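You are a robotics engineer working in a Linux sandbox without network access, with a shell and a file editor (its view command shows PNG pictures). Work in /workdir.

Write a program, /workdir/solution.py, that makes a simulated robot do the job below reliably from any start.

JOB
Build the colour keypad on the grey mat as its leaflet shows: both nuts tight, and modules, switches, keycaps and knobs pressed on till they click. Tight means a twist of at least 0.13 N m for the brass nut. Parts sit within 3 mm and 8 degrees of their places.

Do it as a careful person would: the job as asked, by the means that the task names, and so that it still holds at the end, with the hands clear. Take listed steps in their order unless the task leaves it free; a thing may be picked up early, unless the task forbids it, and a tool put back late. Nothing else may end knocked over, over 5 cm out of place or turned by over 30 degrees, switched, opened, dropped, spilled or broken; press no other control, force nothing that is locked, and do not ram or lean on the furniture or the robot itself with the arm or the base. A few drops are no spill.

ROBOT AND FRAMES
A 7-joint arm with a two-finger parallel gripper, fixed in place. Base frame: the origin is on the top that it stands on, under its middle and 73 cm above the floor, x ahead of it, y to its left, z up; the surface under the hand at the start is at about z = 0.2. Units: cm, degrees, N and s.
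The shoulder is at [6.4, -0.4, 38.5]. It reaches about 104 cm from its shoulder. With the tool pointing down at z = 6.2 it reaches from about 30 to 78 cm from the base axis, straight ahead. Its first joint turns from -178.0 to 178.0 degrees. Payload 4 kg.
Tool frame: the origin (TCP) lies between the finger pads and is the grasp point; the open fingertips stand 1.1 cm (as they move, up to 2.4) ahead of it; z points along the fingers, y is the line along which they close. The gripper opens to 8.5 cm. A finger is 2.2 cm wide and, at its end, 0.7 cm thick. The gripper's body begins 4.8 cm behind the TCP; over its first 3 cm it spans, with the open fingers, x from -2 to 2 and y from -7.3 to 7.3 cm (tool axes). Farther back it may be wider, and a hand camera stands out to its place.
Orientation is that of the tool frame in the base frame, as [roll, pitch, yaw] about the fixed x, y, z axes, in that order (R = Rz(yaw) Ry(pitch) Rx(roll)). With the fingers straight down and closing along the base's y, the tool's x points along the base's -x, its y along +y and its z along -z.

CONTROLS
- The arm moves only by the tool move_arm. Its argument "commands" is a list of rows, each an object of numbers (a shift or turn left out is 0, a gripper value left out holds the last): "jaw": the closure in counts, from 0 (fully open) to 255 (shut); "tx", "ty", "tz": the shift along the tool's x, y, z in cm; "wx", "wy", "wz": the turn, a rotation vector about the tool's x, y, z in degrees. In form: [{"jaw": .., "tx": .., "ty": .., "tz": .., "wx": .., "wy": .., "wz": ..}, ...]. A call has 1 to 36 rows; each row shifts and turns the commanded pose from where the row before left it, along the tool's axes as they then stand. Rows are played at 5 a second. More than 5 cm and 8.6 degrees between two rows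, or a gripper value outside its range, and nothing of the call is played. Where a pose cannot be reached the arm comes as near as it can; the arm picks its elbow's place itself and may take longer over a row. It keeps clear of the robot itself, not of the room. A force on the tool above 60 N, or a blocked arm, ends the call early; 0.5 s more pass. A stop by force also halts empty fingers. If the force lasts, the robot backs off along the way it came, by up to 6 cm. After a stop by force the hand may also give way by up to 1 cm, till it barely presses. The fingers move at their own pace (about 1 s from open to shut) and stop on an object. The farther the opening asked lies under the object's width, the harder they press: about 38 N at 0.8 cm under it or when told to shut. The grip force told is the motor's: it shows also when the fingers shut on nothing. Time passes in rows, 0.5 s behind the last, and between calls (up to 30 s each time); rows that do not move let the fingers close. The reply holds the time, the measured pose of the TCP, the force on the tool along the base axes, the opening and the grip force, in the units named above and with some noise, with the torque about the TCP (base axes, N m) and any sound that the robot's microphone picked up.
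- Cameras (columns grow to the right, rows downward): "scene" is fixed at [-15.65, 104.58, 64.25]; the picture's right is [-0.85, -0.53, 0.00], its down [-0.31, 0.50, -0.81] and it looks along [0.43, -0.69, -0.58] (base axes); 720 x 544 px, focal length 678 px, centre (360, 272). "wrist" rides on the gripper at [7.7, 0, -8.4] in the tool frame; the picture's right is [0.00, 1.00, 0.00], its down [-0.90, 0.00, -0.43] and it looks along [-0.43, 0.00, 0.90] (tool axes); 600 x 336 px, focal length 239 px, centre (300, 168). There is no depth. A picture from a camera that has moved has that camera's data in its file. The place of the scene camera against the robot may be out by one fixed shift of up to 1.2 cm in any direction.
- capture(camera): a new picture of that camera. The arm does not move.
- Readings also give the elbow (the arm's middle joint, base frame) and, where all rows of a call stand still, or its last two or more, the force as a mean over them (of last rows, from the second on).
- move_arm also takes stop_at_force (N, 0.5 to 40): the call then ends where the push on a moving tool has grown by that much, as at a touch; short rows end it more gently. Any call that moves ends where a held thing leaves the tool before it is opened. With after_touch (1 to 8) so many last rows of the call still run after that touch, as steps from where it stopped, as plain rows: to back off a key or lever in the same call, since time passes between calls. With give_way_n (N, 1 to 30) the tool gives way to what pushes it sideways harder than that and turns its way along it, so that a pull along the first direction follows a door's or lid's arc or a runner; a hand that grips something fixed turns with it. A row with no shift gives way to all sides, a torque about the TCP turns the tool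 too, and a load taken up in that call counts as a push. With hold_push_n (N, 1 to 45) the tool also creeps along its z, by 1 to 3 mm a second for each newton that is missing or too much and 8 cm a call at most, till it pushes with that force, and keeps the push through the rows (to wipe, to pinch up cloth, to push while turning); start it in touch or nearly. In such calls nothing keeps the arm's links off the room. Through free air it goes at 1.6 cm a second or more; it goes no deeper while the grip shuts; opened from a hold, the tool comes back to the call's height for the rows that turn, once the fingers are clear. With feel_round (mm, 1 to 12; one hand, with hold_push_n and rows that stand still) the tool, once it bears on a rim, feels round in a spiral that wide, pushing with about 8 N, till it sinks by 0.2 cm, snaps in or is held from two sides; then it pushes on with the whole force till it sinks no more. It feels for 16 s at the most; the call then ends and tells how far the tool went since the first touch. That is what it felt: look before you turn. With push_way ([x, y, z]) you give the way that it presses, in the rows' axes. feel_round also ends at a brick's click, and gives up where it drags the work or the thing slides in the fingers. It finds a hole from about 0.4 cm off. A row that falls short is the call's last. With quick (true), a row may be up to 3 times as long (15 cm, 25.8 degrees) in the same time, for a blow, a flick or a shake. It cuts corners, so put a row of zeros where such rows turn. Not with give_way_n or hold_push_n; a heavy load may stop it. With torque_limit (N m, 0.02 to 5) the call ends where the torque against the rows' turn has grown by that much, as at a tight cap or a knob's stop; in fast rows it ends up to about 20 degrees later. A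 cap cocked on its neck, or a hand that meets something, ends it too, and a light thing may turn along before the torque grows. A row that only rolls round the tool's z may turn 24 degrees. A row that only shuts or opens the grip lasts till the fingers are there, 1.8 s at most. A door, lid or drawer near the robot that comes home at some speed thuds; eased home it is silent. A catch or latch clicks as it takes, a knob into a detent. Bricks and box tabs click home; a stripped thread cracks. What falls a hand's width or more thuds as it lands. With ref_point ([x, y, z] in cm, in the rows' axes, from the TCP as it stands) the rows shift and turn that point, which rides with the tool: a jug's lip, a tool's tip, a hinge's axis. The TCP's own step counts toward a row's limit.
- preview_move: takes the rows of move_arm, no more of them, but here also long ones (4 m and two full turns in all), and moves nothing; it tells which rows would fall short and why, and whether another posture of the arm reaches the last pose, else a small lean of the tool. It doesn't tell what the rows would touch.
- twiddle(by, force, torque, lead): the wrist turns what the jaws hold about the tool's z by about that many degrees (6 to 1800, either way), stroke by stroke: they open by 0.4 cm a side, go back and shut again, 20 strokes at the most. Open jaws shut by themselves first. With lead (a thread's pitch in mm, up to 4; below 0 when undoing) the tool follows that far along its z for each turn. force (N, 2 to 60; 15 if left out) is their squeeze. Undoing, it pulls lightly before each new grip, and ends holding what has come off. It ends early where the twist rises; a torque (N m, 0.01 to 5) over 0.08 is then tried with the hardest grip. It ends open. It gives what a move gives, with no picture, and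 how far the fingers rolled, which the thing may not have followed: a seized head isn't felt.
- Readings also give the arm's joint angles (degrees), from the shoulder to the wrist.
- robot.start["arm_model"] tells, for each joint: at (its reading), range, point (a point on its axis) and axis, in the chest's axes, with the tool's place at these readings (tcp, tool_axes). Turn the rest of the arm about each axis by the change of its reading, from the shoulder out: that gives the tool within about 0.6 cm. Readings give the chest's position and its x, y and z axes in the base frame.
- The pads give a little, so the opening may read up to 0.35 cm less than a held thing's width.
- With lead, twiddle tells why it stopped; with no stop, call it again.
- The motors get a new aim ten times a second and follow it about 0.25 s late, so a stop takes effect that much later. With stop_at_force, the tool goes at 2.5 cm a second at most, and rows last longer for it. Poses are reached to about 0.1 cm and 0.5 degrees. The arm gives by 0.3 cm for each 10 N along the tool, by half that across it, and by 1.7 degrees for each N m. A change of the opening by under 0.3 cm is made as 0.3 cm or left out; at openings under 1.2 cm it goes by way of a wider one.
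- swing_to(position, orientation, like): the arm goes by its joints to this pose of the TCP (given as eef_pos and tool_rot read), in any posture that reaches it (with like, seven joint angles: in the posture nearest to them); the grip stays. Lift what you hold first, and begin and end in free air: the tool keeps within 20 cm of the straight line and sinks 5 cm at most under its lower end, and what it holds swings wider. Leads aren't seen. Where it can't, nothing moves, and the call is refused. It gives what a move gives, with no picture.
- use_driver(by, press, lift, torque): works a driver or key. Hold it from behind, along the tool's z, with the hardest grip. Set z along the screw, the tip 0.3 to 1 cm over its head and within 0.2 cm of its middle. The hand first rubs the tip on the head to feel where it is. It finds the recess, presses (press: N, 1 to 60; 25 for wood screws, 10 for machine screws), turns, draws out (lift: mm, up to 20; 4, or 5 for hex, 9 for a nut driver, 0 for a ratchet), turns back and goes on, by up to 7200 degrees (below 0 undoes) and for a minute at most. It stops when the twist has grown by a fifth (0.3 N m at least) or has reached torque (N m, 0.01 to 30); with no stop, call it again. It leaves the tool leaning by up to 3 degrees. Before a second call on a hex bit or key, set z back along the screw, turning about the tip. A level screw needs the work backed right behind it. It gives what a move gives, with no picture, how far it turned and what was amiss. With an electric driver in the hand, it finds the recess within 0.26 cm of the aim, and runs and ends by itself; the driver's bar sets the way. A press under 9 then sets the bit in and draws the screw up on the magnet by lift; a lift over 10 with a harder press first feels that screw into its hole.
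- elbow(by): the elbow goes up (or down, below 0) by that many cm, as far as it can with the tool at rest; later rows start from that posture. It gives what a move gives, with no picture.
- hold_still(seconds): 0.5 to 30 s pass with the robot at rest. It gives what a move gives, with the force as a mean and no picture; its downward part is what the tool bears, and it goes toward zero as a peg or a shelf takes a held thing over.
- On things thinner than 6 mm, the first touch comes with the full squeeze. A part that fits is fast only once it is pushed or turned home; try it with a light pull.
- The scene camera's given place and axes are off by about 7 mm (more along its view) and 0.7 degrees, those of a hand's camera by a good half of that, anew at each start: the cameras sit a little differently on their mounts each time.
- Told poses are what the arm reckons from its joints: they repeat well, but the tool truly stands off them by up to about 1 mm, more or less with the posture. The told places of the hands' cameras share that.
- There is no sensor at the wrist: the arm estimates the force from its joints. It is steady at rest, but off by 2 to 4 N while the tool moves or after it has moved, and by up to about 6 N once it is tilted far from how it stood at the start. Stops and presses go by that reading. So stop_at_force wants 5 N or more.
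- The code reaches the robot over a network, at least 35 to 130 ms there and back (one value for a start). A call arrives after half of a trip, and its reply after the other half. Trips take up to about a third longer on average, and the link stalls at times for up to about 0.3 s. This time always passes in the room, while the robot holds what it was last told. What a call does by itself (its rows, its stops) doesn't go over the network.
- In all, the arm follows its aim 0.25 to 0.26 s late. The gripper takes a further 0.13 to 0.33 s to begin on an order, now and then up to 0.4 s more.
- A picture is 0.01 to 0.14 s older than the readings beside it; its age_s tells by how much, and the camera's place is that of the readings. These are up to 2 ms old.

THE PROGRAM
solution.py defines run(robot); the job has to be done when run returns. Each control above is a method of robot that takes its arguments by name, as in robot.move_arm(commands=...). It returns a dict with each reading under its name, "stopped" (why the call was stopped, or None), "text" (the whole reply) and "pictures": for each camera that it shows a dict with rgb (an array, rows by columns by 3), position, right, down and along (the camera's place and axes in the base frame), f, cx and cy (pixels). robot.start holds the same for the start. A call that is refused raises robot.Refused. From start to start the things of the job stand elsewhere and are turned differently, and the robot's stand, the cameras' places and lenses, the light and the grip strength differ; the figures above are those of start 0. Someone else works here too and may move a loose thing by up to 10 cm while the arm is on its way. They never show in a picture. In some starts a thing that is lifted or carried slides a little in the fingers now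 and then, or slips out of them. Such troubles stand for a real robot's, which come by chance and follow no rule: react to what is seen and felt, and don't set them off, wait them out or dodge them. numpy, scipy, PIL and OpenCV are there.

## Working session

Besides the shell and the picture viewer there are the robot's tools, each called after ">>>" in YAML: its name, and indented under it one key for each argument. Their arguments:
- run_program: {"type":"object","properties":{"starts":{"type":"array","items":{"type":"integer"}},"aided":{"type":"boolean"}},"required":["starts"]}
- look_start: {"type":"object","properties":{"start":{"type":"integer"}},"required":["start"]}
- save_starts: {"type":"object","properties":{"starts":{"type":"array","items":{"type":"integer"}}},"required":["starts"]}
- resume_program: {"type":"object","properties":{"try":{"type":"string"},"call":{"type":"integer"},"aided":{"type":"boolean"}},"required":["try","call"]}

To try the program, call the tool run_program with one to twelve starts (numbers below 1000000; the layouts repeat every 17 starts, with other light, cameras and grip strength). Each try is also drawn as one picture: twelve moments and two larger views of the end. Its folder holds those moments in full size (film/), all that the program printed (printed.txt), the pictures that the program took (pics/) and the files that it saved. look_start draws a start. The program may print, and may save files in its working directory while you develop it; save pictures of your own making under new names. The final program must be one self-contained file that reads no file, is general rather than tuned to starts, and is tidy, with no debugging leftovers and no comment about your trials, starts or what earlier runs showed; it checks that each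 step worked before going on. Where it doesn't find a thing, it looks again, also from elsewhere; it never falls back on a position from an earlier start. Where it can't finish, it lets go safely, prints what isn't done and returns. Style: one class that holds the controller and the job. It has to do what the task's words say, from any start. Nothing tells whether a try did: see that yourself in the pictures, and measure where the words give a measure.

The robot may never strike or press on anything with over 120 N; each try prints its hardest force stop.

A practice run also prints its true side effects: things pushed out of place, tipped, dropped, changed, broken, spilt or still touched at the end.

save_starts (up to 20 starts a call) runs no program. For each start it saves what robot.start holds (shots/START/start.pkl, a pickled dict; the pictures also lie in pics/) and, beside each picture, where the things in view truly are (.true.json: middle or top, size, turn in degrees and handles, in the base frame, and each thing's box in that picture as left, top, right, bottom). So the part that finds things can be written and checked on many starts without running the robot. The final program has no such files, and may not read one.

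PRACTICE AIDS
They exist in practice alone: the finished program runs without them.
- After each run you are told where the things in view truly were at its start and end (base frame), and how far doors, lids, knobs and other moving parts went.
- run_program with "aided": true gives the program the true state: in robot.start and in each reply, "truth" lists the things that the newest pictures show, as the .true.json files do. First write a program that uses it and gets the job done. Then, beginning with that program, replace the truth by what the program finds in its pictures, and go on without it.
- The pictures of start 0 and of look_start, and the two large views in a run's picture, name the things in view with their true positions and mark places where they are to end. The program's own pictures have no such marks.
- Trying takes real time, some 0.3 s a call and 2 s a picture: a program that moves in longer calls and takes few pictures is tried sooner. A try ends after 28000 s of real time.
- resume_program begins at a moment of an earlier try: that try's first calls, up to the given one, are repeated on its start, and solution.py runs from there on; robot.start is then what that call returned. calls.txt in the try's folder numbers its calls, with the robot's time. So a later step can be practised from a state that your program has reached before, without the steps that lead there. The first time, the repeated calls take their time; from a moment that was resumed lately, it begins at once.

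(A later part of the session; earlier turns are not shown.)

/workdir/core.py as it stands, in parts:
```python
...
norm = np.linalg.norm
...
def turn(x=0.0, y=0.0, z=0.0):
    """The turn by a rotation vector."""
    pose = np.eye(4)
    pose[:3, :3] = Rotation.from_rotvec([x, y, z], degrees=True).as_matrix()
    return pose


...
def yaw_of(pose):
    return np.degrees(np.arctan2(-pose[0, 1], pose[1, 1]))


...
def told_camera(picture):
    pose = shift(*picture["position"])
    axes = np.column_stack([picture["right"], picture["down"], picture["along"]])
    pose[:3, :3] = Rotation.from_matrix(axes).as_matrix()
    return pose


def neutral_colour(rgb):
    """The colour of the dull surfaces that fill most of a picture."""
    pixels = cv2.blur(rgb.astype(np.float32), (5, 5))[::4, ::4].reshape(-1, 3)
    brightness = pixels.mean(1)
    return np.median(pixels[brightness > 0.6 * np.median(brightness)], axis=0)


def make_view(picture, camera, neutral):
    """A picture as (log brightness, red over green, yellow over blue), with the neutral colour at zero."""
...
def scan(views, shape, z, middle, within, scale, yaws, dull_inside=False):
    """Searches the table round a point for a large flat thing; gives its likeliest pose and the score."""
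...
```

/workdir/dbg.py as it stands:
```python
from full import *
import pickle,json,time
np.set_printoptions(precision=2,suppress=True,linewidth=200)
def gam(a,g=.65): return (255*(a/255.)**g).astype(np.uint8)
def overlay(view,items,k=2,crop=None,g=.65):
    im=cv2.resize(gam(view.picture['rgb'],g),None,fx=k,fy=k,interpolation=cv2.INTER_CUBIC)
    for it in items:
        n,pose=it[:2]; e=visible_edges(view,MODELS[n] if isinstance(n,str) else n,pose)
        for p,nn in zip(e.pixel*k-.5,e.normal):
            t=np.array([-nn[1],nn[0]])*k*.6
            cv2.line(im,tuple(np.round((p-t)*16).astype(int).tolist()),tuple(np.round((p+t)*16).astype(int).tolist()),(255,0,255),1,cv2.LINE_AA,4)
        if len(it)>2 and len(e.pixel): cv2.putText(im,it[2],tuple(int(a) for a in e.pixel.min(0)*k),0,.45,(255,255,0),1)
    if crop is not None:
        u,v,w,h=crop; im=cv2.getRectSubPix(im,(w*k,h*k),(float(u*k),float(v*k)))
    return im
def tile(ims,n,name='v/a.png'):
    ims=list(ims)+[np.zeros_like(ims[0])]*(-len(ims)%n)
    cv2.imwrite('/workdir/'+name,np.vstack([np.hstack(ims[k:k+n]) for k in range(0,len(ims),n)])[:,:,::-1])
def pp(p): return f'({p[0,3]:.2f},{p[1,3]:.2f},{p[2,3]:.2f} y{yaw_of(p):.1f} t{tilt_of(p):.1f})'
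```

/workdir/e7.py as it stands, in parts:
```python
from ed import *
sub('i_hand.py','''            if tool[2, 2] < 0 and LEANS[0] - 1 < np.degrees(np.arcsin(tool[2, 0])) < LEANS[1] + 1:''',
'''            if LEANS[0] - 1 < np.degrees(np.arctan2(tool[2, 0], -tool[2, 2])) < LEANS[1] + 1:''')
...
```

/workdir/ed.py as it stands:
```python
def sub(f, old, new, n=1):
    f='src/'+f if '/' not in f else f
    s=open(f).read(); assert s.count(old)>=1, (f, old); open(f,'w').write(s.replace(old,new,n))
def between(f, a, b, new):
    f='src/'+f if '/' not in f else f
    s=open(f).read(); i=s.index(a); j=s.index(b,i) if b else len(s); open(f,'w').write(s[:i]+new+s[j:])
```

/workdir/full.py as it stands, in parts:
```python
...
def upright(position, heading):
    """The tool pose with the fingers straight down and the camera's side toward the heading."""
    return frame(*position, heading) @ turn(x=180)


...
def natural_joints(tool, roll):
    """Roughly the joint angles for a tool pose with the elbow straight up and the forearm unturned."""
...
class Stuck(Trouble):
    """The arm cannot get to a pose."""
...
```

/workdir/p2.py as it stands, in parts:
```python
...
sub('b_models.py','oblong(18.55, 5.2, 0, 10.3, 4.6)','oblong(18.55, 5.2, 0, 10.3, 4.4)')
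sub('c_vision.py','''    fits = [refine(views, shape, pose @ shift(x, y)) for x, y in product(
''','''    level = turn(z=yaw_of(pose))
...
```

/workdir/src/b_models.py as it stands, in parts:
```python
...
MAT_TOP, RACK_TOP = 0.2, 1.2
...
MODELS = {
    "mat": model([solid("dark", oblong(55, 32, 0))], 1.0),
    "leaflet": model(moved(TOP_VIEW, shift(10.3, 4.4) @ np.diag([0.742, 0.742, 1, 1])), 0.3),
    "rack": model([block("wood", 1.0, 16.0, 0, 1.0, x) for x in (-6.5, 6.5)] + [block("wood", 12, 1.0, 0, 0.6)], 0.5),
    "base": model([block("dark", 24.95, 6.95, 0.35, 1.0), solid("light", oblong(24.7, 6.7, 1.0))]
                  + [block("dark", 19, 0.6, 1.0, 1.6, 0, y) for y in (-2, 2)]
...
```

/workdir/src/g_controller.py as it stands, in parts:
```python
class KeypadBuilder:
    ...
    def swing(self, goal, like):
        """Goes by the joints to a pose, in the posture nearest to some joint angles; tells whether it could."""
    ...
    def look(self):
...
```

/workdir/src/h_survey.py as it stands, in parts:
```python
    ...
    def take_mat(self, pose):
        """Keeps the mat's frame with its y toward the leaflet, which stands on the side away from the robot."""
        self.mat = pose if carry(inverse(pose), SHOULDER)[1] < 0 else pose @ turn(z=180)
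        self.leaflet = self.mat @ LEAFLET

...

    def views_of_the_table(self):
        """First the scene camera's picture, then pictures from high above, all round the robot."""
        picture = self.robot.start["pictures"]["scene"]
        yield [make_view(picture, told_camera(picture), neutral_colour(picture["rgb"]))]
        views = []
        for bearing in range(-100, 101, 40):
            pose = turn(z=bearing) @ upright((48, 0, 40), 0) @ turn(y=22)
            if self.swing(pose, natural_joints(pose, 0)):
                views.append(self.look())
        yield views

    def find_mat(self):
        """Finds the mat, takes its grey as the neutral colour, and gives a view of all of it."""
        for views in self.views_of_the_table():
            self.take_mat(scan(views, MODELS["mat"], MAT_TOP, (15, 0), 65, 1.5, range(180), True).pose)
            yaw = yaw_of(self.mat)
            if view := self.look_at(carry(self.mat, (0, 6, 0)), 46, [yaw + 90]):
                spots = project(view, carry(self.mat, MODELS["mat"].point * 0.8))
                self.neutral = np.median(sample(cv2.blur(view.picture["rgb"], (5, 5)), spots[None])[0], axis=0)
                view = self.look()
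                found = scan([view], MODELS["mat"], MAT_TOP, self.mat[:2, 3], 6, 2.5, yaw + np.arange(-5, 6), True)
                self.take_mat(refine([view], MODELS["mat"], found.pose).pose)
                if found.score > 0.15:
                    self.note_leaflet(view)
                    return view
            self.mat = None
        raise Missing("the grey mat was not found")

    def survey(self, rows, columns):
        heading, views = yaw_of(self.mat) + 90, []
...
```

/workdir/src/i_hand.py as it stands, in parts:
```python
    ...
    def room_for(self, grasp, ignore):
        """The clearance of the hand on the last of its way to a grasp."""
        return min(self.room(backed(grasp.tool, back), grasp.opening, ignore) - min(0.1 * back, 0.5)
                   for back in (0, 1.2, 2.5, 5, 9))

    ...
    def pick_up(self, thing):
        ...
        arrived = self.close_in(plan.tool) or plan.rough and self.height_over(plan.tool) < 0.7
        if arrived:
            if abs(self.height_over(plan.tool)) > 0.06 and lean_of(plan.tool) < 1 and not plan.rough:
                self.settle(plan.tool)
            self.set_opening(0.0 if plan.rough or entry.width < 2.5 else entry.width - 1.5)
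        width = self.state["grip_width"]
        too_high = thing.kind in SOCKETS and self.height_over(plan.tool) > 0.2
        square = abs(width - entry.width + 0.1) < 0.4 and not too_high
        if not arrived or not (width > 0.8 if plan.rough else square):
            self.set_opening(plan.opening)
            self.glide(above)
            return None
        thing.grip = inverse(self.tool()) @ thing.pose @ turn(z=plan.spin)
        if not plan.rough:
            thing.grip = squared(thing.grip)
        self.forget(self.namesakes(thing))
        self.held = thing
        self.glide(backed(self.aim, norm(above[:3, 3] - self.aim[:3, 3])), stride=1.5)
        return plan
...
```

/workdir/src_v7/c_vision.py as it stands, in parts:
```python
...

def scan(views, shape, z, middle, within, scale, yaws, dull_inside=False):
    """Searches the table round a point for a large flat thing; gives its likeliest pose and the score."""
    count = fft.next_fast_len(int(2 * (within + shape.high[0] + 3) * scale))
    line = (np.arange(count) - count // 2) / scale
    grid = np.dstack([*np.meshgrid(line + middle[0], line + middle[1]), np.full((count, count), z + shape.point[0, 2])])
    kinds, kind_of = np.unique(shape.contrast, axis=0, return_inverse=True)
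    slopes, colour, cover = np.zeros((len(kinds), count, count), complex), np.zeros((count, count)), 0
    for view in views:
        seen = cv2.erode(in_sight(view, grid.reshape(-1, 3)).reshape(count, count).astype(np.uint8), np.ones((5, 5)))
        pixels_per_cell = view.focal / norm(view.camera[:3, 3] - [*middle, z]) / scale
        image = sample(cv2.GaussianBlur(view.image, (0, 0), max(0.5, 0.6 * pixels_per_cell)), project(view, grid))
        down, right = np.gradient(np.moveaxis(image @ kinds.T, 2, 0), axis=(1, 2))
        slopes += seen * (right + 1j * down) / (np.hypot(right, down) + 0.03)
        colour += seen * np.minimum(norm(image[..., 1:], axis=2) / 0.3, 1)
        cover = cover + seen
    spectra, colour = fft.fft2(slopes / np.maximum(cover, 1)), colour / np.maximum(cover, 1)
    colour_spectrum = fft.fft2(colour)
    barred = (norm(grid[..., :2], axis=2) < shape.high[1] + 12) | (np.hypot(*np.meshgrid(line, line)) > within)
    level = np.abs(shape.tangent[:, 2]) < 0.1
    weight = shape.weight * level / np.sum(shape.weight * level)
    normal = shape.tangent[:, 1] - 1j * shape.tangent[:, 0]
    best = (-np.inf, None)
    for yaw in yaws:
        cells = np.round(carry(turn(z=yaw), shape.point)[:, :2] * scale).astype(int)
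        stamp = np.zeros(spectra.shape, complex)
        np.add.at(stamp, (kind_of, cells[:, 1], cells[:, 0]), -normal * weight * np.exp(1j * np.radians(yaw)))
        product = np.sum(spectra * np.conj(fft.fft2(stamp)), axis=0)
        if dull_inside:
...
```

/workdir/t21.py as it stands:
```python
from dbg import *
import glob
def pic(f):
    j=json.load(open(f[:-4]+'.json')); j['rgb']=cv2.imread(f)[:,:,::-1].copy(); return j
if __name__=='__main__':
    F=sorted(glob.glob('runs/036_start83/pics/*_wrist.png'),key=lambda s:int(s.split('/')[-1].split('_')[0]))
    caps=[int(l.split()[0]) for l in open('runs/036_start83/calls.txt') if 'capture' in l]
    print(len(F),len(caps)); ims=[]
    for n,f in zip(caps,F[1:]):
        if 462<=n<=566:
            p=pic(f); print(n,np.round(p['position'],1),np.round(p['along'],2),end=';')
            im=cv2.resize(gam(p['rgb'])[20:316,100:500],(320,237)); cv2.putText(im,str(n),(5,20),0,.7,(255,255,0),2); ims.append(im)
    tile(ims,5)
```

```bash
cd /workdir && sed -n 255,330p src/h_survey.py && cat src/g_controller.py && cat src/z_run.py
```

```text
                fit.merit = (fit.score - 0.1 * (len(near) < 2) - 0.15 * self.letdowns_at(fit)
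                             - norm(spot[:2] - point[:2]) / 200)
                if fit.score > 0.25 and all(norm(fit.middle - thing.middle) > 1.2 for thing in known):
                    fits.append(fit)
        return sorted(fits, key=lambda fit: -fit.merit)

    def seek(self, kind, views, point, within, known):
        """Examines the unknown objects that some views show round a point, till one proves to be a small part."""
        suspects, looked = self.suspects(kind, views, point, within, known), []
        self.trace("suspects", kind, " ".join(f"{fit.score:.2f}@{fit.middle[0]:.0f},{fit.middle[1]:.0f}" for fit in suspects[:14]))
        for suspect in suspects:
            if len(looked) < 4 and all(norm(suspect.middle - place) > 1.5 for place in looked):
                if self.examine(suspect):
                    return
                looked.append(suspect.middle)
                self.letdowns.append((kind, suspect.middle))

    def views_over(self, point):
        views = [self.look_at(np.append(point[:2], 0), 24, outward_at(point) + np.array([heading, heading + 180]))
                 for heading in (-60, 60)]
        return [view for view in views if view]

    def find_fallen(self, thing, within):
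        """Finds a large part near its last pose, even where it leans on something; tells whether it did."""
        self.forget([thing])
        point, kind = np.append(thing.pose[:2, 3], 1), thing.kind
        above = self.look_at(point, 30, yaw_of(thing.pose) + np.array([90, -90, 0, 180]))
        if above is None:
            return False
        views, fits = [above, *self.views_round(point, 25)], []
        for view in (above, self.behind(above, [other for other in self.things if other.kind in ("base", "plate")])):
            found = max((scan([view], OUTLINES[kind], z, point[:2], within, 3.5, range(0, PARTS[kind].period, 2))
                         for z in (MAT_TOP, RACK_TOP, 2.4)), key=lambda entry: entry.score)
            fits.append(fit_fallen(views, kind, shift(z=MAT_TOP - found.pose[2, 3]) @ found.pose))
        fit = max(fits, key=lambda entry: entry.support)
        self.trace("fallen", kind, [round(entry.support, 2) for entry in fits], fit.pose)
        if fit.support < 0.3:
            return False
        thing.pose = fit.pose
        for level in (MAT_TOP, RACK_TOP):
            if tilt_of(fit.pose) < 2 and abs(fit.pose[2, 3] - level) < 0.25:
                thing.pose = refine(views, MODELS[kind], frame(*fit.pose[:2, 3], level, yaw_of(fit.pose))).pose
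        self.things.append(thing)
        return True

    def look_again(self, thing):
        """Looks round the place where a thing was expected but has not been found."""
        self.forget([thing])
        if thing.kind not in SMALL:
            self.find_fallen(thing, 12)
            return
        self.letdowns.append((thing.kind, thing.middle))
        views = self.views_over(thing.middle)
        for view in views:
            self.note_parts(view, thing.middle, 14)
        if not self.candidates(thing.kind):
            self.seek(thing.kind, views, thing.middle, 12, [other for other in self.things if other.sure])

    def look_for_fallen(self):
        """Lets what has left the fingers come to rest, and looks for it where it fell."""
        thing, self.fallen = self.fallen, None
        self.call("hold_still", seconds=1.5)
        self.rise_to(self.aim[2, 3] + 5)
        if thing.kind in SMALL:
            point = np.append(thing.middle[:2], 1)
            self.seek(thing.kind, self.views_round(point, 23), point, 22, self.things)
        elif not self.find_fallen(thing, 10) and thing is self.keypad:
            self.keypad = self.find("base")

    def candidates(self, kind):
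        """The likely places of a kind of part, the surest first."""
        def lead(thing):
            return thing.merit - max((other.merit for other in self.namesakes(thing) if other is not thing), default=0)
        return sorted((thing for thing in self.things if thing.kind == kind and lead(thing) > 0
                       and (thing.merit > PROVEN - 1 or self.letdowns_at(thing) < 2)), key=lambda thing: -lead(thing))

class KeypadBuilder:
    """Drives the arm and builds the keypad."""

    def __init__(self, robot):
        self.robot = robot
        self.state = robot.start
        self.aim = self.tool()
        self.opening = self.state["grip_width"]
        self.mount = inverse(self.aim) @ told_camera(robot.start["pictures"]["wrist"])
        self.neutral = neutral_colour(robot.start["pictures"]["wrist"]["rgb"])
        self.mat = None
        self.leaflet = None
        self.things = []
        self.searches = SEARCHES.copy()
        self.letdowns = []
        self.bumps = []
        self.held = None
        self.fallen = None
        self.clicked = False
        self.nut = None
        self.turned = 0.0
        self.keypad = None
        self.done = []

    # ---- moving

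    def tool(self):
        pose = shift(*self.state["eef_pos"])
        pose[:3, :3] = Rotation.from_euler("xyz", self.state["tool_rot"], degrees=True).as_matrix()
        return pose

    @property
    def roll(self):
        """How far the wrist stands rolled from its middle."""
        joints, tool = self.state["joint angles"], self.tool()
        return joints[4] + joints[6] + wrap(heading_of(tool) - bearing_of(tool) - joints[4] - joints[6])

    def call(self, control, **arguments):
        try:
            self.state = getattr(self.robot, control)(**arguments)
        except self.robot.Refused as refusal:
            raise Stuck(f"{control} was refused: {refusal}") from refusal
        self.clicked |= "snap" in str(self.state.get("heard"))
        if "leant on something" in self.state["text"]:
            self.bumps.append(wrist_of(self.tool()))

    def rows_along(self, path):
        rows = []
        for start, end in zip([self.aim, *path], path):
            step = inverse(start) @ end
            rows.append(dict(zip(("tx", "ty", "tz", "wx", "wy", "wz"),
                                 np.r_[step[:3, 3], rotation_vector(step)].tolist())))
        return rows

    def play(self, path, opening=None, **options):
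        """Moves through a list of poses; tells whether it came to the end without a stop."""
        for first in range(0, len(path), 36):
            piece = path[first:first + 36]
            rows = self.rows_along(piece)
            if opening is not None:
                self.opening = opening
                rows[0]["jaw"] = float(np.interp(opening, *JAW_OPENINGS))
            self.call("move_arm", commands=rows, **options)
            stopped = self.state["stopped"] or any("out of reach" in name for name in self.state)
            if "hold_push_n" in options or norm(self.tool()[:3, 3] - piece[-1][:3, 3]) > 1.0 and not stopped:
                self.aim = self.tool()
            elif stopped:
                on_line = "row's line" in self.state["text"]
                self.aim = nearest_on([self.aim, *piece], self.tool()) if on_line else self.tool()
            else:
                self.aim = piece[-1]
            self.check_hold()
            if stopped:
                return False
        return True

    def check_hold(self):
        if self.held and (self.state["grip_width"] < self.opening + 0.6
                          or "left the tool" in (self.state["stopped"] or "")):
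            self.fallen, self.held = self.held, None
            self.fallen.pose = self.tool() @ self.fallen.grip
            raise Trouble(f"the {self.fallen.kind} slipped out of the fingers")

    def swing(self, goal, like):
        """Goes by the joints to a pose, in the posture nearest to some joint angles; tells whether it could."""
        try:
            self.call("swing_to", position=goal[:3, 3].tolist(), like=[float(angle) for angle in like],
                      orientation=Rotation.from_matrix(goal[:3, :3]).as_euler("xyz", degrees=True).tolist())
        except Stuck:
            return False
        self.aim = self.tool() if self.state["stopped"] else goal
        self.check_hold()
        return not self.state["stopped"]

    def settle(self, goal):
        """Goes by the joints to a pose close by, which ends any doubt about where the arm is commanded to be."""
        if not self.swing(goal, self.state["joint angles"]):
            self.aim = self.tool()

    def align(self, goal, within=0.035, lever=1.0):
        """Makes the last short way to a pose in free air, as exactly as the arm can; lever weighs the turn."""
        for _ in range(2):
            self.settle(goal)
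            error = inverse(goal) @ self.tool()
            if norm(error[:2, 3]) + lever * abs(error[1, 0]) < within:
                break

    def rise_to(self, height):
        return self.aim[2, 3] >= height or self.glide(shift(z=height - self.aim[2, 3]) @ self.aim)

    def untwist(self):
        """Turns the elbow and the forearm back where they have drifted round."""
        joints = self.state["joint angles"]
        if max(abs(joints[2]), abs(joints[4])) > 48 and lean_of(self.aim) < 20 and self.rise_to(HOVER + 7):
            self.swing(self.aim, natural_joints(self.aim, np.clip(self.roll, -170, 170)))

    def regroup(self):
        """Brings the arm from wherever it has stuck to an easy posture over the mat."""
        home = upright(carry(self.mat, (0, -3, 24)), 0)
        home = upright(home[:3, 3], bearing_of(home))
        for _ in range(4):
            if self.rise_to(HOVER + 14):
                self.swing(home, natural_joints(home, 0))
                return
            self.play(self.line(self.aim, upright(home[:3, 3], heading_of(self.aim)))[:2])

    def can_follow(self, path):
        """Whether the arm says that it can go along a path."""
        path = [path[index] for index in np.linspace(0, len(path) - 1, min(len(path), 36)).astype(int)]
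        try:
            return "every row is in reach" in self.robot.preview_move(commands=self.rows_along(path))["text"]
        except self.robot.Refused:
            return False

    def roll_at(self, goal):
        """How far the wrist would stand rolled from its middle at a pose."""
        roll = wrap(heading_of(goal) - bearing_of(goal))
        other = roll - np.sign(roll) * 360
        return other if abs(other) < 190 and abs(other - self.roll) < abs(roll - self.roll) else roll

    def line(self, start, goal, stride=4.5, sweep=None):
        """Poses on the straight way between two poses; sweep is the turn about the vertical."""
        first, last = heading_of(start), heading_of(goal)
        sweep = wrap(last - first) if sweep is None else sweep
        lean = rotation_vector(inverse(turn(z=-first) @ start) @ turn(z=-last) @ goal)
        way = goal[:3, 3] - start[:3, 3]
        count = int(max(1, np.ceil(norm(way) / stride), np.ceil((abs(sweep) + norm(lean)) / 8)))
        return [nudged(start, np.r_[way * share, 0, 0, sweep * share]) @ turn(*(lean * share))
                for share in np.arange(1, count + 1) / count]

    def glide(self, goal, opening=None, stride=4.5, rest=0, **options):
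        return self.play(self.line(self.aim, goal, stride) + [goal] * rest, opening, **options)

    def route(self, goal, height):
        """Up to a height of the TCP, across within reach and clear of the wall, and down to the goal."""
        def raised(pose):
            return shift(z=max(0.0, height - pose[2, 3])) @ pose
        sweep = self.roll_at(goal) - self.roll + wrap(bearing_of(goal) - bearing_of(self.aim))
        sweep += wrap(heading_of(goal) - heading_of(self.aim) - sweep)
        across = self.line(raised(self.aim), raised(goal), 4.0, sweep)
        for index, pose in enumerate(across[:-1]):
            too_far = carry(inverse(self.mat), wrist_of(pose) + SHOULDER)[1] - (WALL - 5)
            pose = shift(*(-max(too_far, 0) * self.mat[:3, 1])) @ pose
            wrist = wrist_of(pose)
            radius = np.sqrt(max(np.clip(norm(wrist), *STRETCH) ** 2 - wrist[2] ** 2, 22 ** 2))
            across[index] = shift(*(unit(wrist[:2]) * radius - wrist[:2])) @ pose
        path = [self.aim]
        for pose in [raised(self.aim), *across, goal]:
            if not np.allclose(pose, path[-1], atol=1e-4):
                path += self.line(path[-1], pose, 4.9)
        return path[1:]

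    def clear_route(self, goal, opening):
        """The lowest route to a pose that clears everything."""
        lowest = HOVER + fingertip(opening) * min(-goal[2, 2], -self.aim[2, 2])
        routes = []
        for height in (lowest, lowest + 4, lowest + 9, lowest + 16):
            path = self.route(goal, height)
            room = min((self.room(pose, self.opening) for pose in path if pose[2, 3] > lowest - 0.01), default=9)
            routes.append((room, path))
            if room > 1.0:
                break
        return max(routes, key=lambda entry: entry[0])[1]

    def can_reach(self, tool):
        """Whether a pose can be come at and left along the fingers; only a far lean puts that in doubt."""
        if lean_of(tool) < 22:
            return True
        self.untwist()
        return self.can_follow(self.clear_route(backed(tool, 6), self.opening) + [backed(tool, 3), tool])

    def safe_stretch(self, path):
        """How many poses of a path can be played before a straight wrist might flip over."""
        rolls = np.unwrap([heading_of(pose) - bearing_of(pose) for pose in [self.aim, *path]], period=360)
        straight = [abs(natural_joints(pose, 0)[5]) < 28 for pose in path]
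        rolled = np.cumsum(np.abs(np.diff(rolls)) * straight)
        return len(path) if not path or rolled[-1] < 80 else max(1, np.searchsorted(rolled, 65))

    def travel(self, goal, opening=None, rest=2):
        """Goes to a pose through free air."""
        stops, bumps = 0, len(self.bumps)
        for _ in range(10):
            self.untwist()
            path = self.clear_route(goal, self.state["grip_width"] if opening is None else opening)
            count = self.safe_stretch(path)
            if not self.play(path[:count] + [goal] * (rest if count == len(path) else 0), opening):
                self.trace("STUCK")
                self.regroup()
                stops += 1
            elif count == len(path):
                return
            if stops > 1 or len(self.bumps) > bumps:
                break
        raise Stuck("the arm could not get where it had to")

    def fixtures(self):
        """The robot's stand, the leaflet, the wall, and the kits next door with their leaflets."""
        return [(np.eye(4), STAND), (self.leaflet, LEAFLET_BULK), (self.mat, OTHER_KIT + SURROUNDINGS),
                (self.mat @ LEAFLET, OTHER_LEAFLET)]

    def clearances(self, points, ignore=()):
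        """How far each of some points is from the room and the things in it."""
        if self.mat is None:
            return np.full(len(points), np.inf)
        low, high = points.min(0) - 5, points.max(0) + 5
        near = [thing for thing in self.things if thing not in ignore and (
            thing.kind not in SMALL or np.all((low < thing.pose[:3, 3]) & (thing.pose[:3, 3] < high)))]
        return np.min([distances(points, pose, solids) for pose, solids in
                       self.fixtures() + [(thing.pose, thing.bulk) for thing in near]], axis=0)

    def room(self, tool, opening, ignore=()):
        """The clearance of the hand and what it holds; there is none where the arm has once met something."""
        if any(norm(wrist_of(tool) - bump) < 9 for bump in self.bumps):
            return -5.0
        points = hand_points(round(opening, 1))
        if self.held:
            points = np.vstack([points, carry(self.held.grip, bulk_points(self.held))])
        return self.clearances(carry(tool, points), ignore).min()

    def floor_at(self, point):
        return MAT_TOP if np.all(np.abs(carry(inverse(self.mat), point)[:2]) < MAT_HALF) else 0.0

    # ---- looking

    def look(self):
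        picture, tool = self.robot.capture(camera="wrist")["pictures"]["wrist"], self.tool()
        view = make_view(picture, tool @ self.mount, self.neutral)
        view.tool = tool
        view.blockers = [(tool, finger_solids(self.state["grip_width"]))]
        if self.held:
            view.blockers.append((tool @ self.held.grip, self.held.bulk))
        return view

    def behind(self, view, things):
        """The view with what some things hide left out."""
        return SimpleNamespace(**{**vars(view), "blockers": view.blockers + [
            (thing.pose, thing.bulk) for thing in things]})

    def viewpoint(self, target, distance, heading, pitch, squint):
        """A pose from which the camera looks down on a point, leaning only as far as it has to.

        pitch turns the tool about its y, and squint is the angle from the tool's z to the line of sight.
        """
        axes = upright((0, 0, 0), heading) @ turn(y=pitch)
        axis = np.cross(UP, unit(np.append(target[:2] - SHOULDER[:2], 0)))
        for farther, angle in product((0, 3, 7), sorted(range(-44, 45, 4), key=abs)):
            sight = self.mount[:3, 3] + carry(turn(y=-squint), (0, 0, distance + farther))
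            pose = leaned(shift(*(target - carry(axes, sight))) @ axes, target, axis, angle)
            low = carry(pose, hand_points(round(self.opening, 1)))[:, 2].min()
            if 30 < norm(wrist_of(pose)) < 71 and low > HOVER - 1 and self.room(pose, self.opening) > 1.5:
                return pose
        return None

    def look_at(self, target, distance, headings, pitch=12.0, squint=12.0):
        for heading in headings:
            pose = self.viewpoint(np.asarray(target, float), distance, heading, pitch, squint)
            if pose is not None:
                try:
                    self.travel(pose)
                except Stuck:
                    continue
                return self.look()
        return None



def run(robot):
    KeypadBuilder(robot).build()
```

```bash
cd /workdir && sed -n 455,480p runs/036_start83/calls.txt | cut -c1-220; ls runs/036_start96/pics | head -30; cat src/f_trouble.py; grep -n "class Thing" -A45 src/d_parts.py
```

```text
455 1152.3 s move_arm
456 1154.5 s move_arm
457 1155.4 s swing_to
458 1155.5 s capture
459 1157.8 s move_arm
460 1159.4 s move_arm
461 1160.2 s move_arm
462 1161.3 s move_arm
463 1162.3 s move_arm
464 1165.3 s swing_to
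465 1168.1 s move_arm
466 1168.2 s capture
467 1170.3 s move_arm
468 1172.2 s move_arm
469 1174.0 s move_arm
470 1174.1 s capture
471 1183.3 s move_arm
472 1186.0 s move_arm
473 1186.2 s capture
474 1187.3 s move_arm
475 1190.6 s swing_to
476 1192.9 s move_arm
477 1195.1 s move_arm
478 1195.3 s capture
479 1197.6 s move_arm
480 1198.6 s move_arm
000_scene.json
000_scene.png
000_wrist.json
000_wrist.png
004_wrist.json
004_wrist.png
005_wrist.json
005_wrist.png
008_wrist.json
008_wrist.png
010_wrist.json
010_wrist.png
013_wrist.json
013_wrist.png
015_wrist.json
015_wrist.png
018_wrist.json
018_wrist.png
021_wrist.json
021_wrist.png
022_wrist.json
022_wrist.png
class Trouble(Exception):
    """Something went wrong that another try may put right."""


class Stuck(Trouble):
    """The arm cannot get to a pose."""


class Missing(Trouble):
    """A thing is nowhere to be found, or cannot be had."""
```

```bash
cd /workdir && cat > t22.py <<'E'
from t21 import *
R='runs/036_start96/pics/'
p=pic(R+'000_scene.png'); n=neutral_colour(p['rgb']); print('scene neutral',n)
w0=pic(R+'000_wrist.png'); print('wrist neutral',neutral_colour(w0['rgb']))
P=[pic(R+f'{k:03d}_wrist.png') for k in (8,10,13,15,18,21) if __import__('os').path.exists(R+f'{k:03d}_wrist.png')]
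for q in P: print(np.round(q['position'],0),neutral_colour(q['rgb']))
t=time.time()
for name,views in (('scene',[make_view(p,told_camera(p),n)]),('scene grey',[make_view(p,told_camera(p),np.ones(3)*n.mean())]),
   ('sweep start',[make_view(q,told_camera(q),neutral_colour(w0['rgb'])) for q in P[:5]]),
   ('sweep all',[make_view(q,told_camera(q),neutral_colour(np.vstack([q['rgb'] for q in P[:5]]))) for q in P[:5]])):
    f=scan(views,MODELS['mat'],MAT_TOP,(15,0),65,1.5,range(180),True); print(name,f.score,pp(f.pose),time.time()-t)
    f=scan(views,MODELS['mat'],MAT_TOP,(33,-35),8,1.5,range(180),True); print('   true',f.score,pp(f.pose))
cv2.imwrite('v/a.png',np.hstack([p['rgb'],cv2.resize(np.vstack([P[0]['rgb'],P[1]['rgb']]),(486,544))])[:,:,::-1])
E
OMP_NUM_THREADS=1 python3 t22.py; head -24 runs/036_start96/calls.txt | tr '\n' ';'; grep -n "Thing" src/[a-e]*.py | head
```

```text
scene neutral [92.   91.8  94.96]
wrist neutral [77.08 88.16 93.8 ]
[ -9. -51.  51.] [142.76 125.48 117.04]
[ 26. -45.  51.] [124.84 119.   121.16]
[ 49. -18.  51.] [142.4  134.88 132.9 ]
[49. 18. 51.] [73.22 70.18 67.58]
[26. 45. 51.] [43.68 34.42 28.46]
[49. 34. 46.] [52.68 42.8  37.48]
scene 0.13782242105718953 (50.33,28.00,0.20 y1.0 t0.0) 1.0390715599060059
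   true 0.04315459596563652 (35.00,-33.67,0.20 y7.0 t0.0)
scene grey 0.14988811717767064 (50.33,28.00,0.20 y1.0 t0.0) 1.9449684619903564
   true 0.014704372412647257 (34.33,-35.00,0.20 y179.0 t0.0)
sweep start 0.129723981606846 (33.00,-30.67,0.20 y-0.0 t0.0) 2.8819262981414795
   true 0.10862763585841673 (33.00,-30.33,0.20 y-0.0 t0.0)
sweep all 0.42551651229804394 (33.00,-30.67,0.20 y-0.0 t0.0) 3.9044907093048096
   true 0.4049125209173958 (33.00,-30.33,0.20 y-0.0 t0.0)
1 4.5 s swing_to;2 8.0 s move_arm;3 8.1 s capture;4 8.2 s capture;5 15.4 s swing_to;6 15.5 s capture;7 17.7 s swing_to;8 17.8 s capture;9 20.8 s swing_to;10 20.9 s capture;11 24.4 s swing_to;12 24.5 s capture;13 27.6 s swing_to;14 27.7 s capture;15 31.1 s move_arm;16 31.2 s capture;17 31.3 s capture;src/a_geometry.py:4:Things are found by fitting small solid models to the edges in the wrist camera's pictures.
src/b_models.py:172:class Thing:
src/d_parts.py:47:    return Thing(kind, pose, likeness(view, shape, pose))
src/d_parts.py:64:        fits.append(Thing(kind, pose, score))
src/d_parts.py:65:    return max(fits, key=lambda fit: fit.score, default=Thing(kind, poses[0]))
src/d_parts.py:74:        fits.append(Thing(fit.kind, pose, np.mean([borne_out(view, shape, pose) for view in views])))
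```

View /workdir/v/a.png

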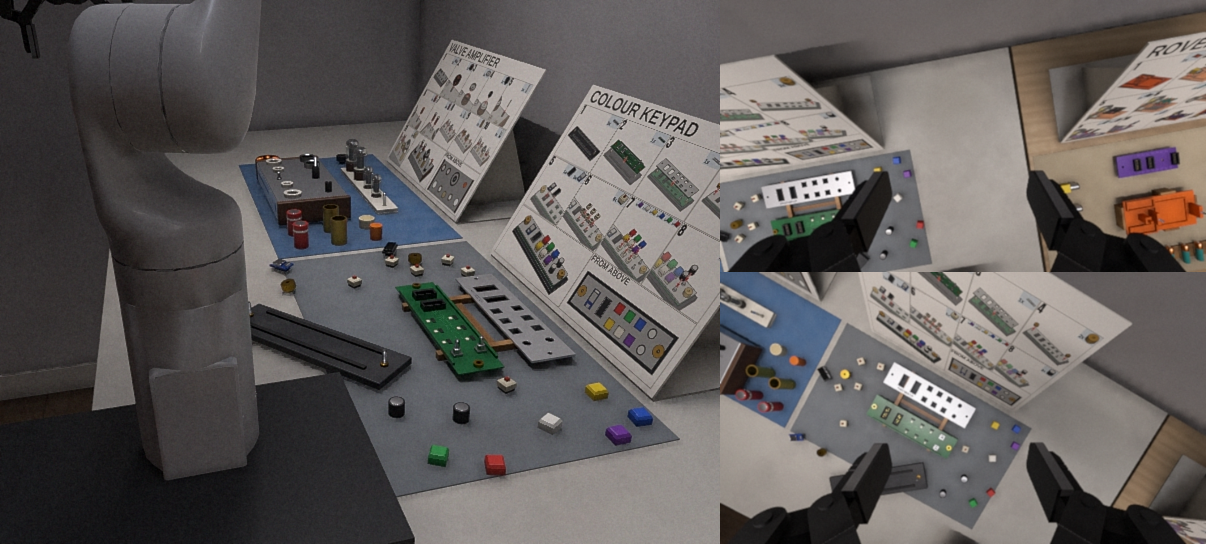

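```bash
cd /workdir && cp -r src src_v8 && cat > e1.py <<'E'
from ed import *
between('h_survey.py','    def views_of_the_table(self):','            yaw = yaw_of(self.mat)\n','''    def views_of_the_table(self):
        """Views from high above, all round the robot, with the neutral colour that they show together."""
        views = []
        for bearing in range(-100, 101, 40):
            pose = turn(z=bearing) @ upright((48, 0, 40), 0) @ turn(y=22)
            if self.swing(pose, natural_joints(pose, 0)):
                views.append(self.look())
        if not views:
            raise Stuck("the arm could not look over the table")
        self.neutral = neutral_colour(np.vstack([view.picture["rgb"] for view in views]))
        for view in views:
            view.image = make_view(view.picture, view.camera, self.neutral).image
        return views

    def likely_mats(self):
        """The likeliest pose of the mat in the scene camera's picture, then some that the wrist camera finds."""
        picture = self.robot.start["pictures"]["scene"]
        views = [make_view(picture, told_camera(picture), neutral_colour(picture["rgb"]))]
        yield scan(views, MODELS["mat"], MAT_TOP, (15, 0), 65, 1.5, range(180), True).pose
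        views, tried = self.views_of_the_table(), []
        for _ in range(4):
            tried.append(scan(views, MODELS["mat"], MAT_TOP, (15, 0), 65, 1.5, range(180), True, tried).pose)
            yield tried[-1]

    def find_mat(self):
        """Finds the mat, takes its grey as the neutral colour, and gives a view of all of it."""
        for pose in self.likely_mats():
            self.take_mat(pose)
''')
sub('c_vision.py','yaws, dull_inside=False):\n    """Searches the table round a point for a large flat thing; gives its likeliest pose and the score."""','yaws, dull_inside=False, ruled_out=()):\n    """Searches the table round a point for a large flat thing; gives its likeliest pose and the score."""')
sub('c_vision.py','    level = np.abs(shape.tangent[:, 2]) < 0.1\n','    for pose in ruled_out:\n        barred |= norm(grid[..., :2] - pose[:2, 3], axis=2) < 8\n    level = np.abs(shape.tangent[:, 2]) < 0.1\n')
sub('g_controller.py','        self.bumps = []\n','        self.bumps = []\n        self.blocked = []\n')
sub('i_hand.py','''        """The clearance of the hand on the last of its way to a grasp."""
''','''        """The clearance of the hand on the last of its way to a grasp; there is none where it has been blocked."""
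        if any(norm(grasp.tool[:2, 3] - tool[:2, 3]) < 1.2 and abs(grasp.tool[:3, 1] @ tool[:3, 1]) > 0.72
               for tool in self.blocked):
            return -0.5
''')
sub('i_hand.py','''        if not arrived or not (width > 0.8 if plan.rough else square):
''','''        if not arrived or not (width > 0.8 if plan.rough else square):
            self.blocked += [plan.tool] * any(norm(plan.tool[:2, 3] - place[:2]) < 1.2 for _, place in self.letdowns)
''')
E
python3 e1.py && grep -n "letdowns\|searches" src/j_keypad.py; sed -n 172,215p src/b_models.py; sed -n 1,80p src/d_parts.py; grep -n "knob" src/b_models.py
```

```text
261:        self.searches = [*SEARCHES, SEARCHES[0]]
class Thing:
    """Something that is thought to lie at a pose.

    score is its last likeness, merit all the evidence for it, sure whether it is known which way up it lies, and
    grip its pose in the tool frame while it is held.
    """

    kind: str
    pose: np.ndarray
    score: float = 0.0
    merit: float = 1.0
    sure: bool = False
    grip: np.ndarray = None

    def __post_init__(self):
        self.bulk = PARTS[self.kind].bulk

    @property
    def middle(self):
        return middle_of(self.kind, self.pose)

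    @property
    def toppled(self):
        return tilt_of(self.pose) > 5

    @property
    def plain(self):
        """Whether it is a small part that stands upright on the table or the mat."""
        return self.kind in SMALL and not self.toppled and self.pose[2, 3] < 0.5


def middle_of(kind, pose):
    return carry(pose, (MODELS[kind].low + MODELS[kind].high) / 2)


def resting(kind, spot, yaw, tip=0.0):
    """The pose of a small part that is tipped about its y axis and stands on a spot."""
    pose = turn(z=yaw) @ turn(y=tip)
    return shift(*(spot - np.append(middle_of(kind, pose)[:2], carry(pose, MODELS[kind].corners)[:, 2].min()))) @ pose


def rest_poses(kind, spot, stride=15):
    """For each way that a small part can lie, its poses on a spot."""
    period, tips = PARTS[kind].period, TIPS.get(kind, (0, 45, 90, 180))
def blobs(view, middle, within):
    """Places round a point where something small stands out from its surroundings, with its colour."""
    line = np.arange(-within - 3, within + 3, 1 / 6)
    grid = np.dstack([*np.meshgrid(line + middle[0], line + middle[1]), np.full((len(line),) * 2, 0.9)])
    image = sample(cv2.GaussianBlur(view.image, (0, 0), 0.6), project(view, grid))
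    floor = grid[::2, ::2] + (grid[::2, ::2] - view.camera[:3, 3]) * 0.7 / (view.camera[2, 3] - 0.9)
    free = in_sight(view, floor.reshape(-1, 3)).reshape(floor.shape[:2]).astype(np.float32)
    free = cv2.erode(cv2.resize(free, image.shape[:2], interpolation=cv2.INTER_NEAREST), np.ones((3, 3)))
    around = cv2.blur(image * free[..., None], (41, 41)) / (cv2.blur(free, (41, 41))[..., None] + 1e-3)
    image = np.where(free[..., None] > 0, image, around)
    background = cv2.medianBlur(np.clip(image * 80 + 128, 0, 255).astype(np.uint8), 31) / 80 - 1.6
    excess = norm(image - background, axis=2) * free
    salience = cv2.GaussianBlur(excess / (excess + 0.25), (0, 0), 3.5)
    peaks = (salience == cv2.dilate(salience, np.ones((11, 11)))) & (salience > 0.25)
    peaks &= norm(grid[..., :2] - middle[:2], axis=2) < within
    weight = excess[..., None] ** 2
    colour = cv2.blur(image * weight, (7, 7)) / (cv2.blur(weight, (7, 7))[..., None] + 1e-9)
    return [SimpleNamespace(point=point, colour=tint) for point, tint in zip(grid[peaks], colour[peaks])]


def hue_at(views, point):
    """The hue that some views show round a point."""
    points = point + 0.5 * np.array(list(product((-1, 0, 1), repeat=3)))
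    return np.median([np.median(sample(view.image, project(view, points)[None])[0, :, 1:], axis=0)
                      for view in views], axis=0)


def shows_navy(views, pose):
    """Whether a module at a pose shows the radio's blue board in one of some views."""
    points = carry(pose, MODELS["radio"].point * [0.85, 0.92, 1])
    return any(np.percentile(sample(view.image, project(view, points)[None])[0, :, 2], 15) < -0.2 for view in views)


def locate(view, kind, poses, reach):
    """The best fit of a small part near the given poses, which may be out by reach."""
    shape, trials = MODELS[kind], []
    for pose in poses:
        centre = carry(pose, (shape.low + shape.high) / 2)
        for edges in looks_of(view, shape, pose):
            pixels, score = best_shift(view, edges, int(reach * view.focal / norm(centre - view.camera[:3, 3])) + 1)
            trials.append((score, shift(*(unproject(view, project(view, centre) + pixels, centre[2]) - centre)) @ pose))
    if not trials:
        return None
    pose = refine([view], shape, max(trials, key=lambda trial: trial[0])[1], reaches=(2.5, 2, 1.5)).pose
    if in_sight(view, carry(pose, shape.point)).mean() < 0.8:
        return None
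    return Thing(kind, pose, likeness(view, shape, pose))


def fit_from_all_sides(views, kind, poses, reach=2.0, askew=False):
    """The best fit of a small part to views from several sides, starting from poses that rest on one surface.

    With askew, the score allows for a slight tilt any way, as on an edge.
    """
    shape, fits = MODELS[kind], []
    for pose in [fit.pose for view in views if (fit := locate(view, kind, poses, reach))]:
        if 1 < tilt_of(pose) < 179:
            floor = carry(pose, shape.corners)[:, 2].min()
            pose = refine(views, shape, pose, TOPPLED, axes=turn(z=yaw_of(pose))[:3, :3]).pose
            pose = shift(z=floor - carry(pose, shape.corners)[:, 2].min()) @ pose
        pose = refine(views, shape, pose).pose
        tilts = [pose, refine(views, shape, pose, ASKEW).pose] if askew else [pose]
        score = max(np.mean([borne_out(view, shape, tilted) for view in views]) for tilted in tilts)
        fits.append(Thing(kind, pose, score))
    return max(fits, key=lambda fit: fit.score, default=Thing(kind, poses[0]))


def fit_leaning(views, fit):
    """The best fit of a small part that may lean any way, starting from the fit of one that rests on a face."""
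    shape, fits = MODELS[fit.kind], []
    for rise, about_x, about_y in product((0, 0.6), (0, -30, 30), (0, -25, 25)):
        start = nudged(shift(*fit.middle), np.r_[0, 0, rise, fit.pose[:3, :2] @ [about_x, about_y]])
        pose = refine(views, shape, start @ shift(*-fit.middle) @ fit.pose, FALLEN, (6, 4, 3, 2, 2, 1.5)).pose
        fits.append(Thing(fit.kind, pose, np.mean([borne_out(view, shape, pose) for view in views])))
    return max(fits, key=lambda other: other.score)


def fit_fallen(views, kind, pose):
    """The best fit of a large part that may lie higher than a level pose, and may lean."""
    starts = [pose @ shift(0, across, height) @ turn(x=roll) for across, height, roll in product(
68:# The keypad's frame: x runs from the modules to the knobs, y to the back row of keys, z = 0 under the base.
118:    "knob": model([drum("black", 0.88, 0, 1.62), solid("light", disc(0.72, 1.62)), solid("shadow", disc(0.4, 0))], 0.2),
152:    "knob": part(15, 1.76, 0.45, 1.15, lump(1.6, 1.6, 1.62), (0.02, 0.02)),
168:    *(("knob", *at, 2.75) for at in SHAFTS))]
```

```bash
cd /workdir && cat src/j_keypad.py | sed -n '/def fit_small/,$p' | head -150; grep -n "def " src/j_keypad.py
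```

```text
3:    def fit_keypad(self, views):
14:    def measure_keypad(self):
28:    def suits_keypad(self, pose, margin):
34:    def keypad_spot(self):
54:    def lay_out_keypad(self):
73:    def goal_for(self, step):
75:        def cost(goal):
81:    def height_over(self, goal):
84:    def correct_grip(self, view):
96:    def line_up(self, step, offset=np.eye(4)):
122:    def lay_on(self, step):
146:    def nut_height(self, step):
152:    def start_nut(self, step):
166:    def return_to_nut(self, step):
181:    def twiddle(self, by, torque):
189:    def tighten(self, step):
204:    def unscrew(self):
215:    def screw_on(self, step):
229:    def press_on(self, step):
244:    def attempt(self, step):
259:    def fit(self, step):
273:    def withdraw(self):
284:    def trace(self, *values):
287:    def build(self):
```

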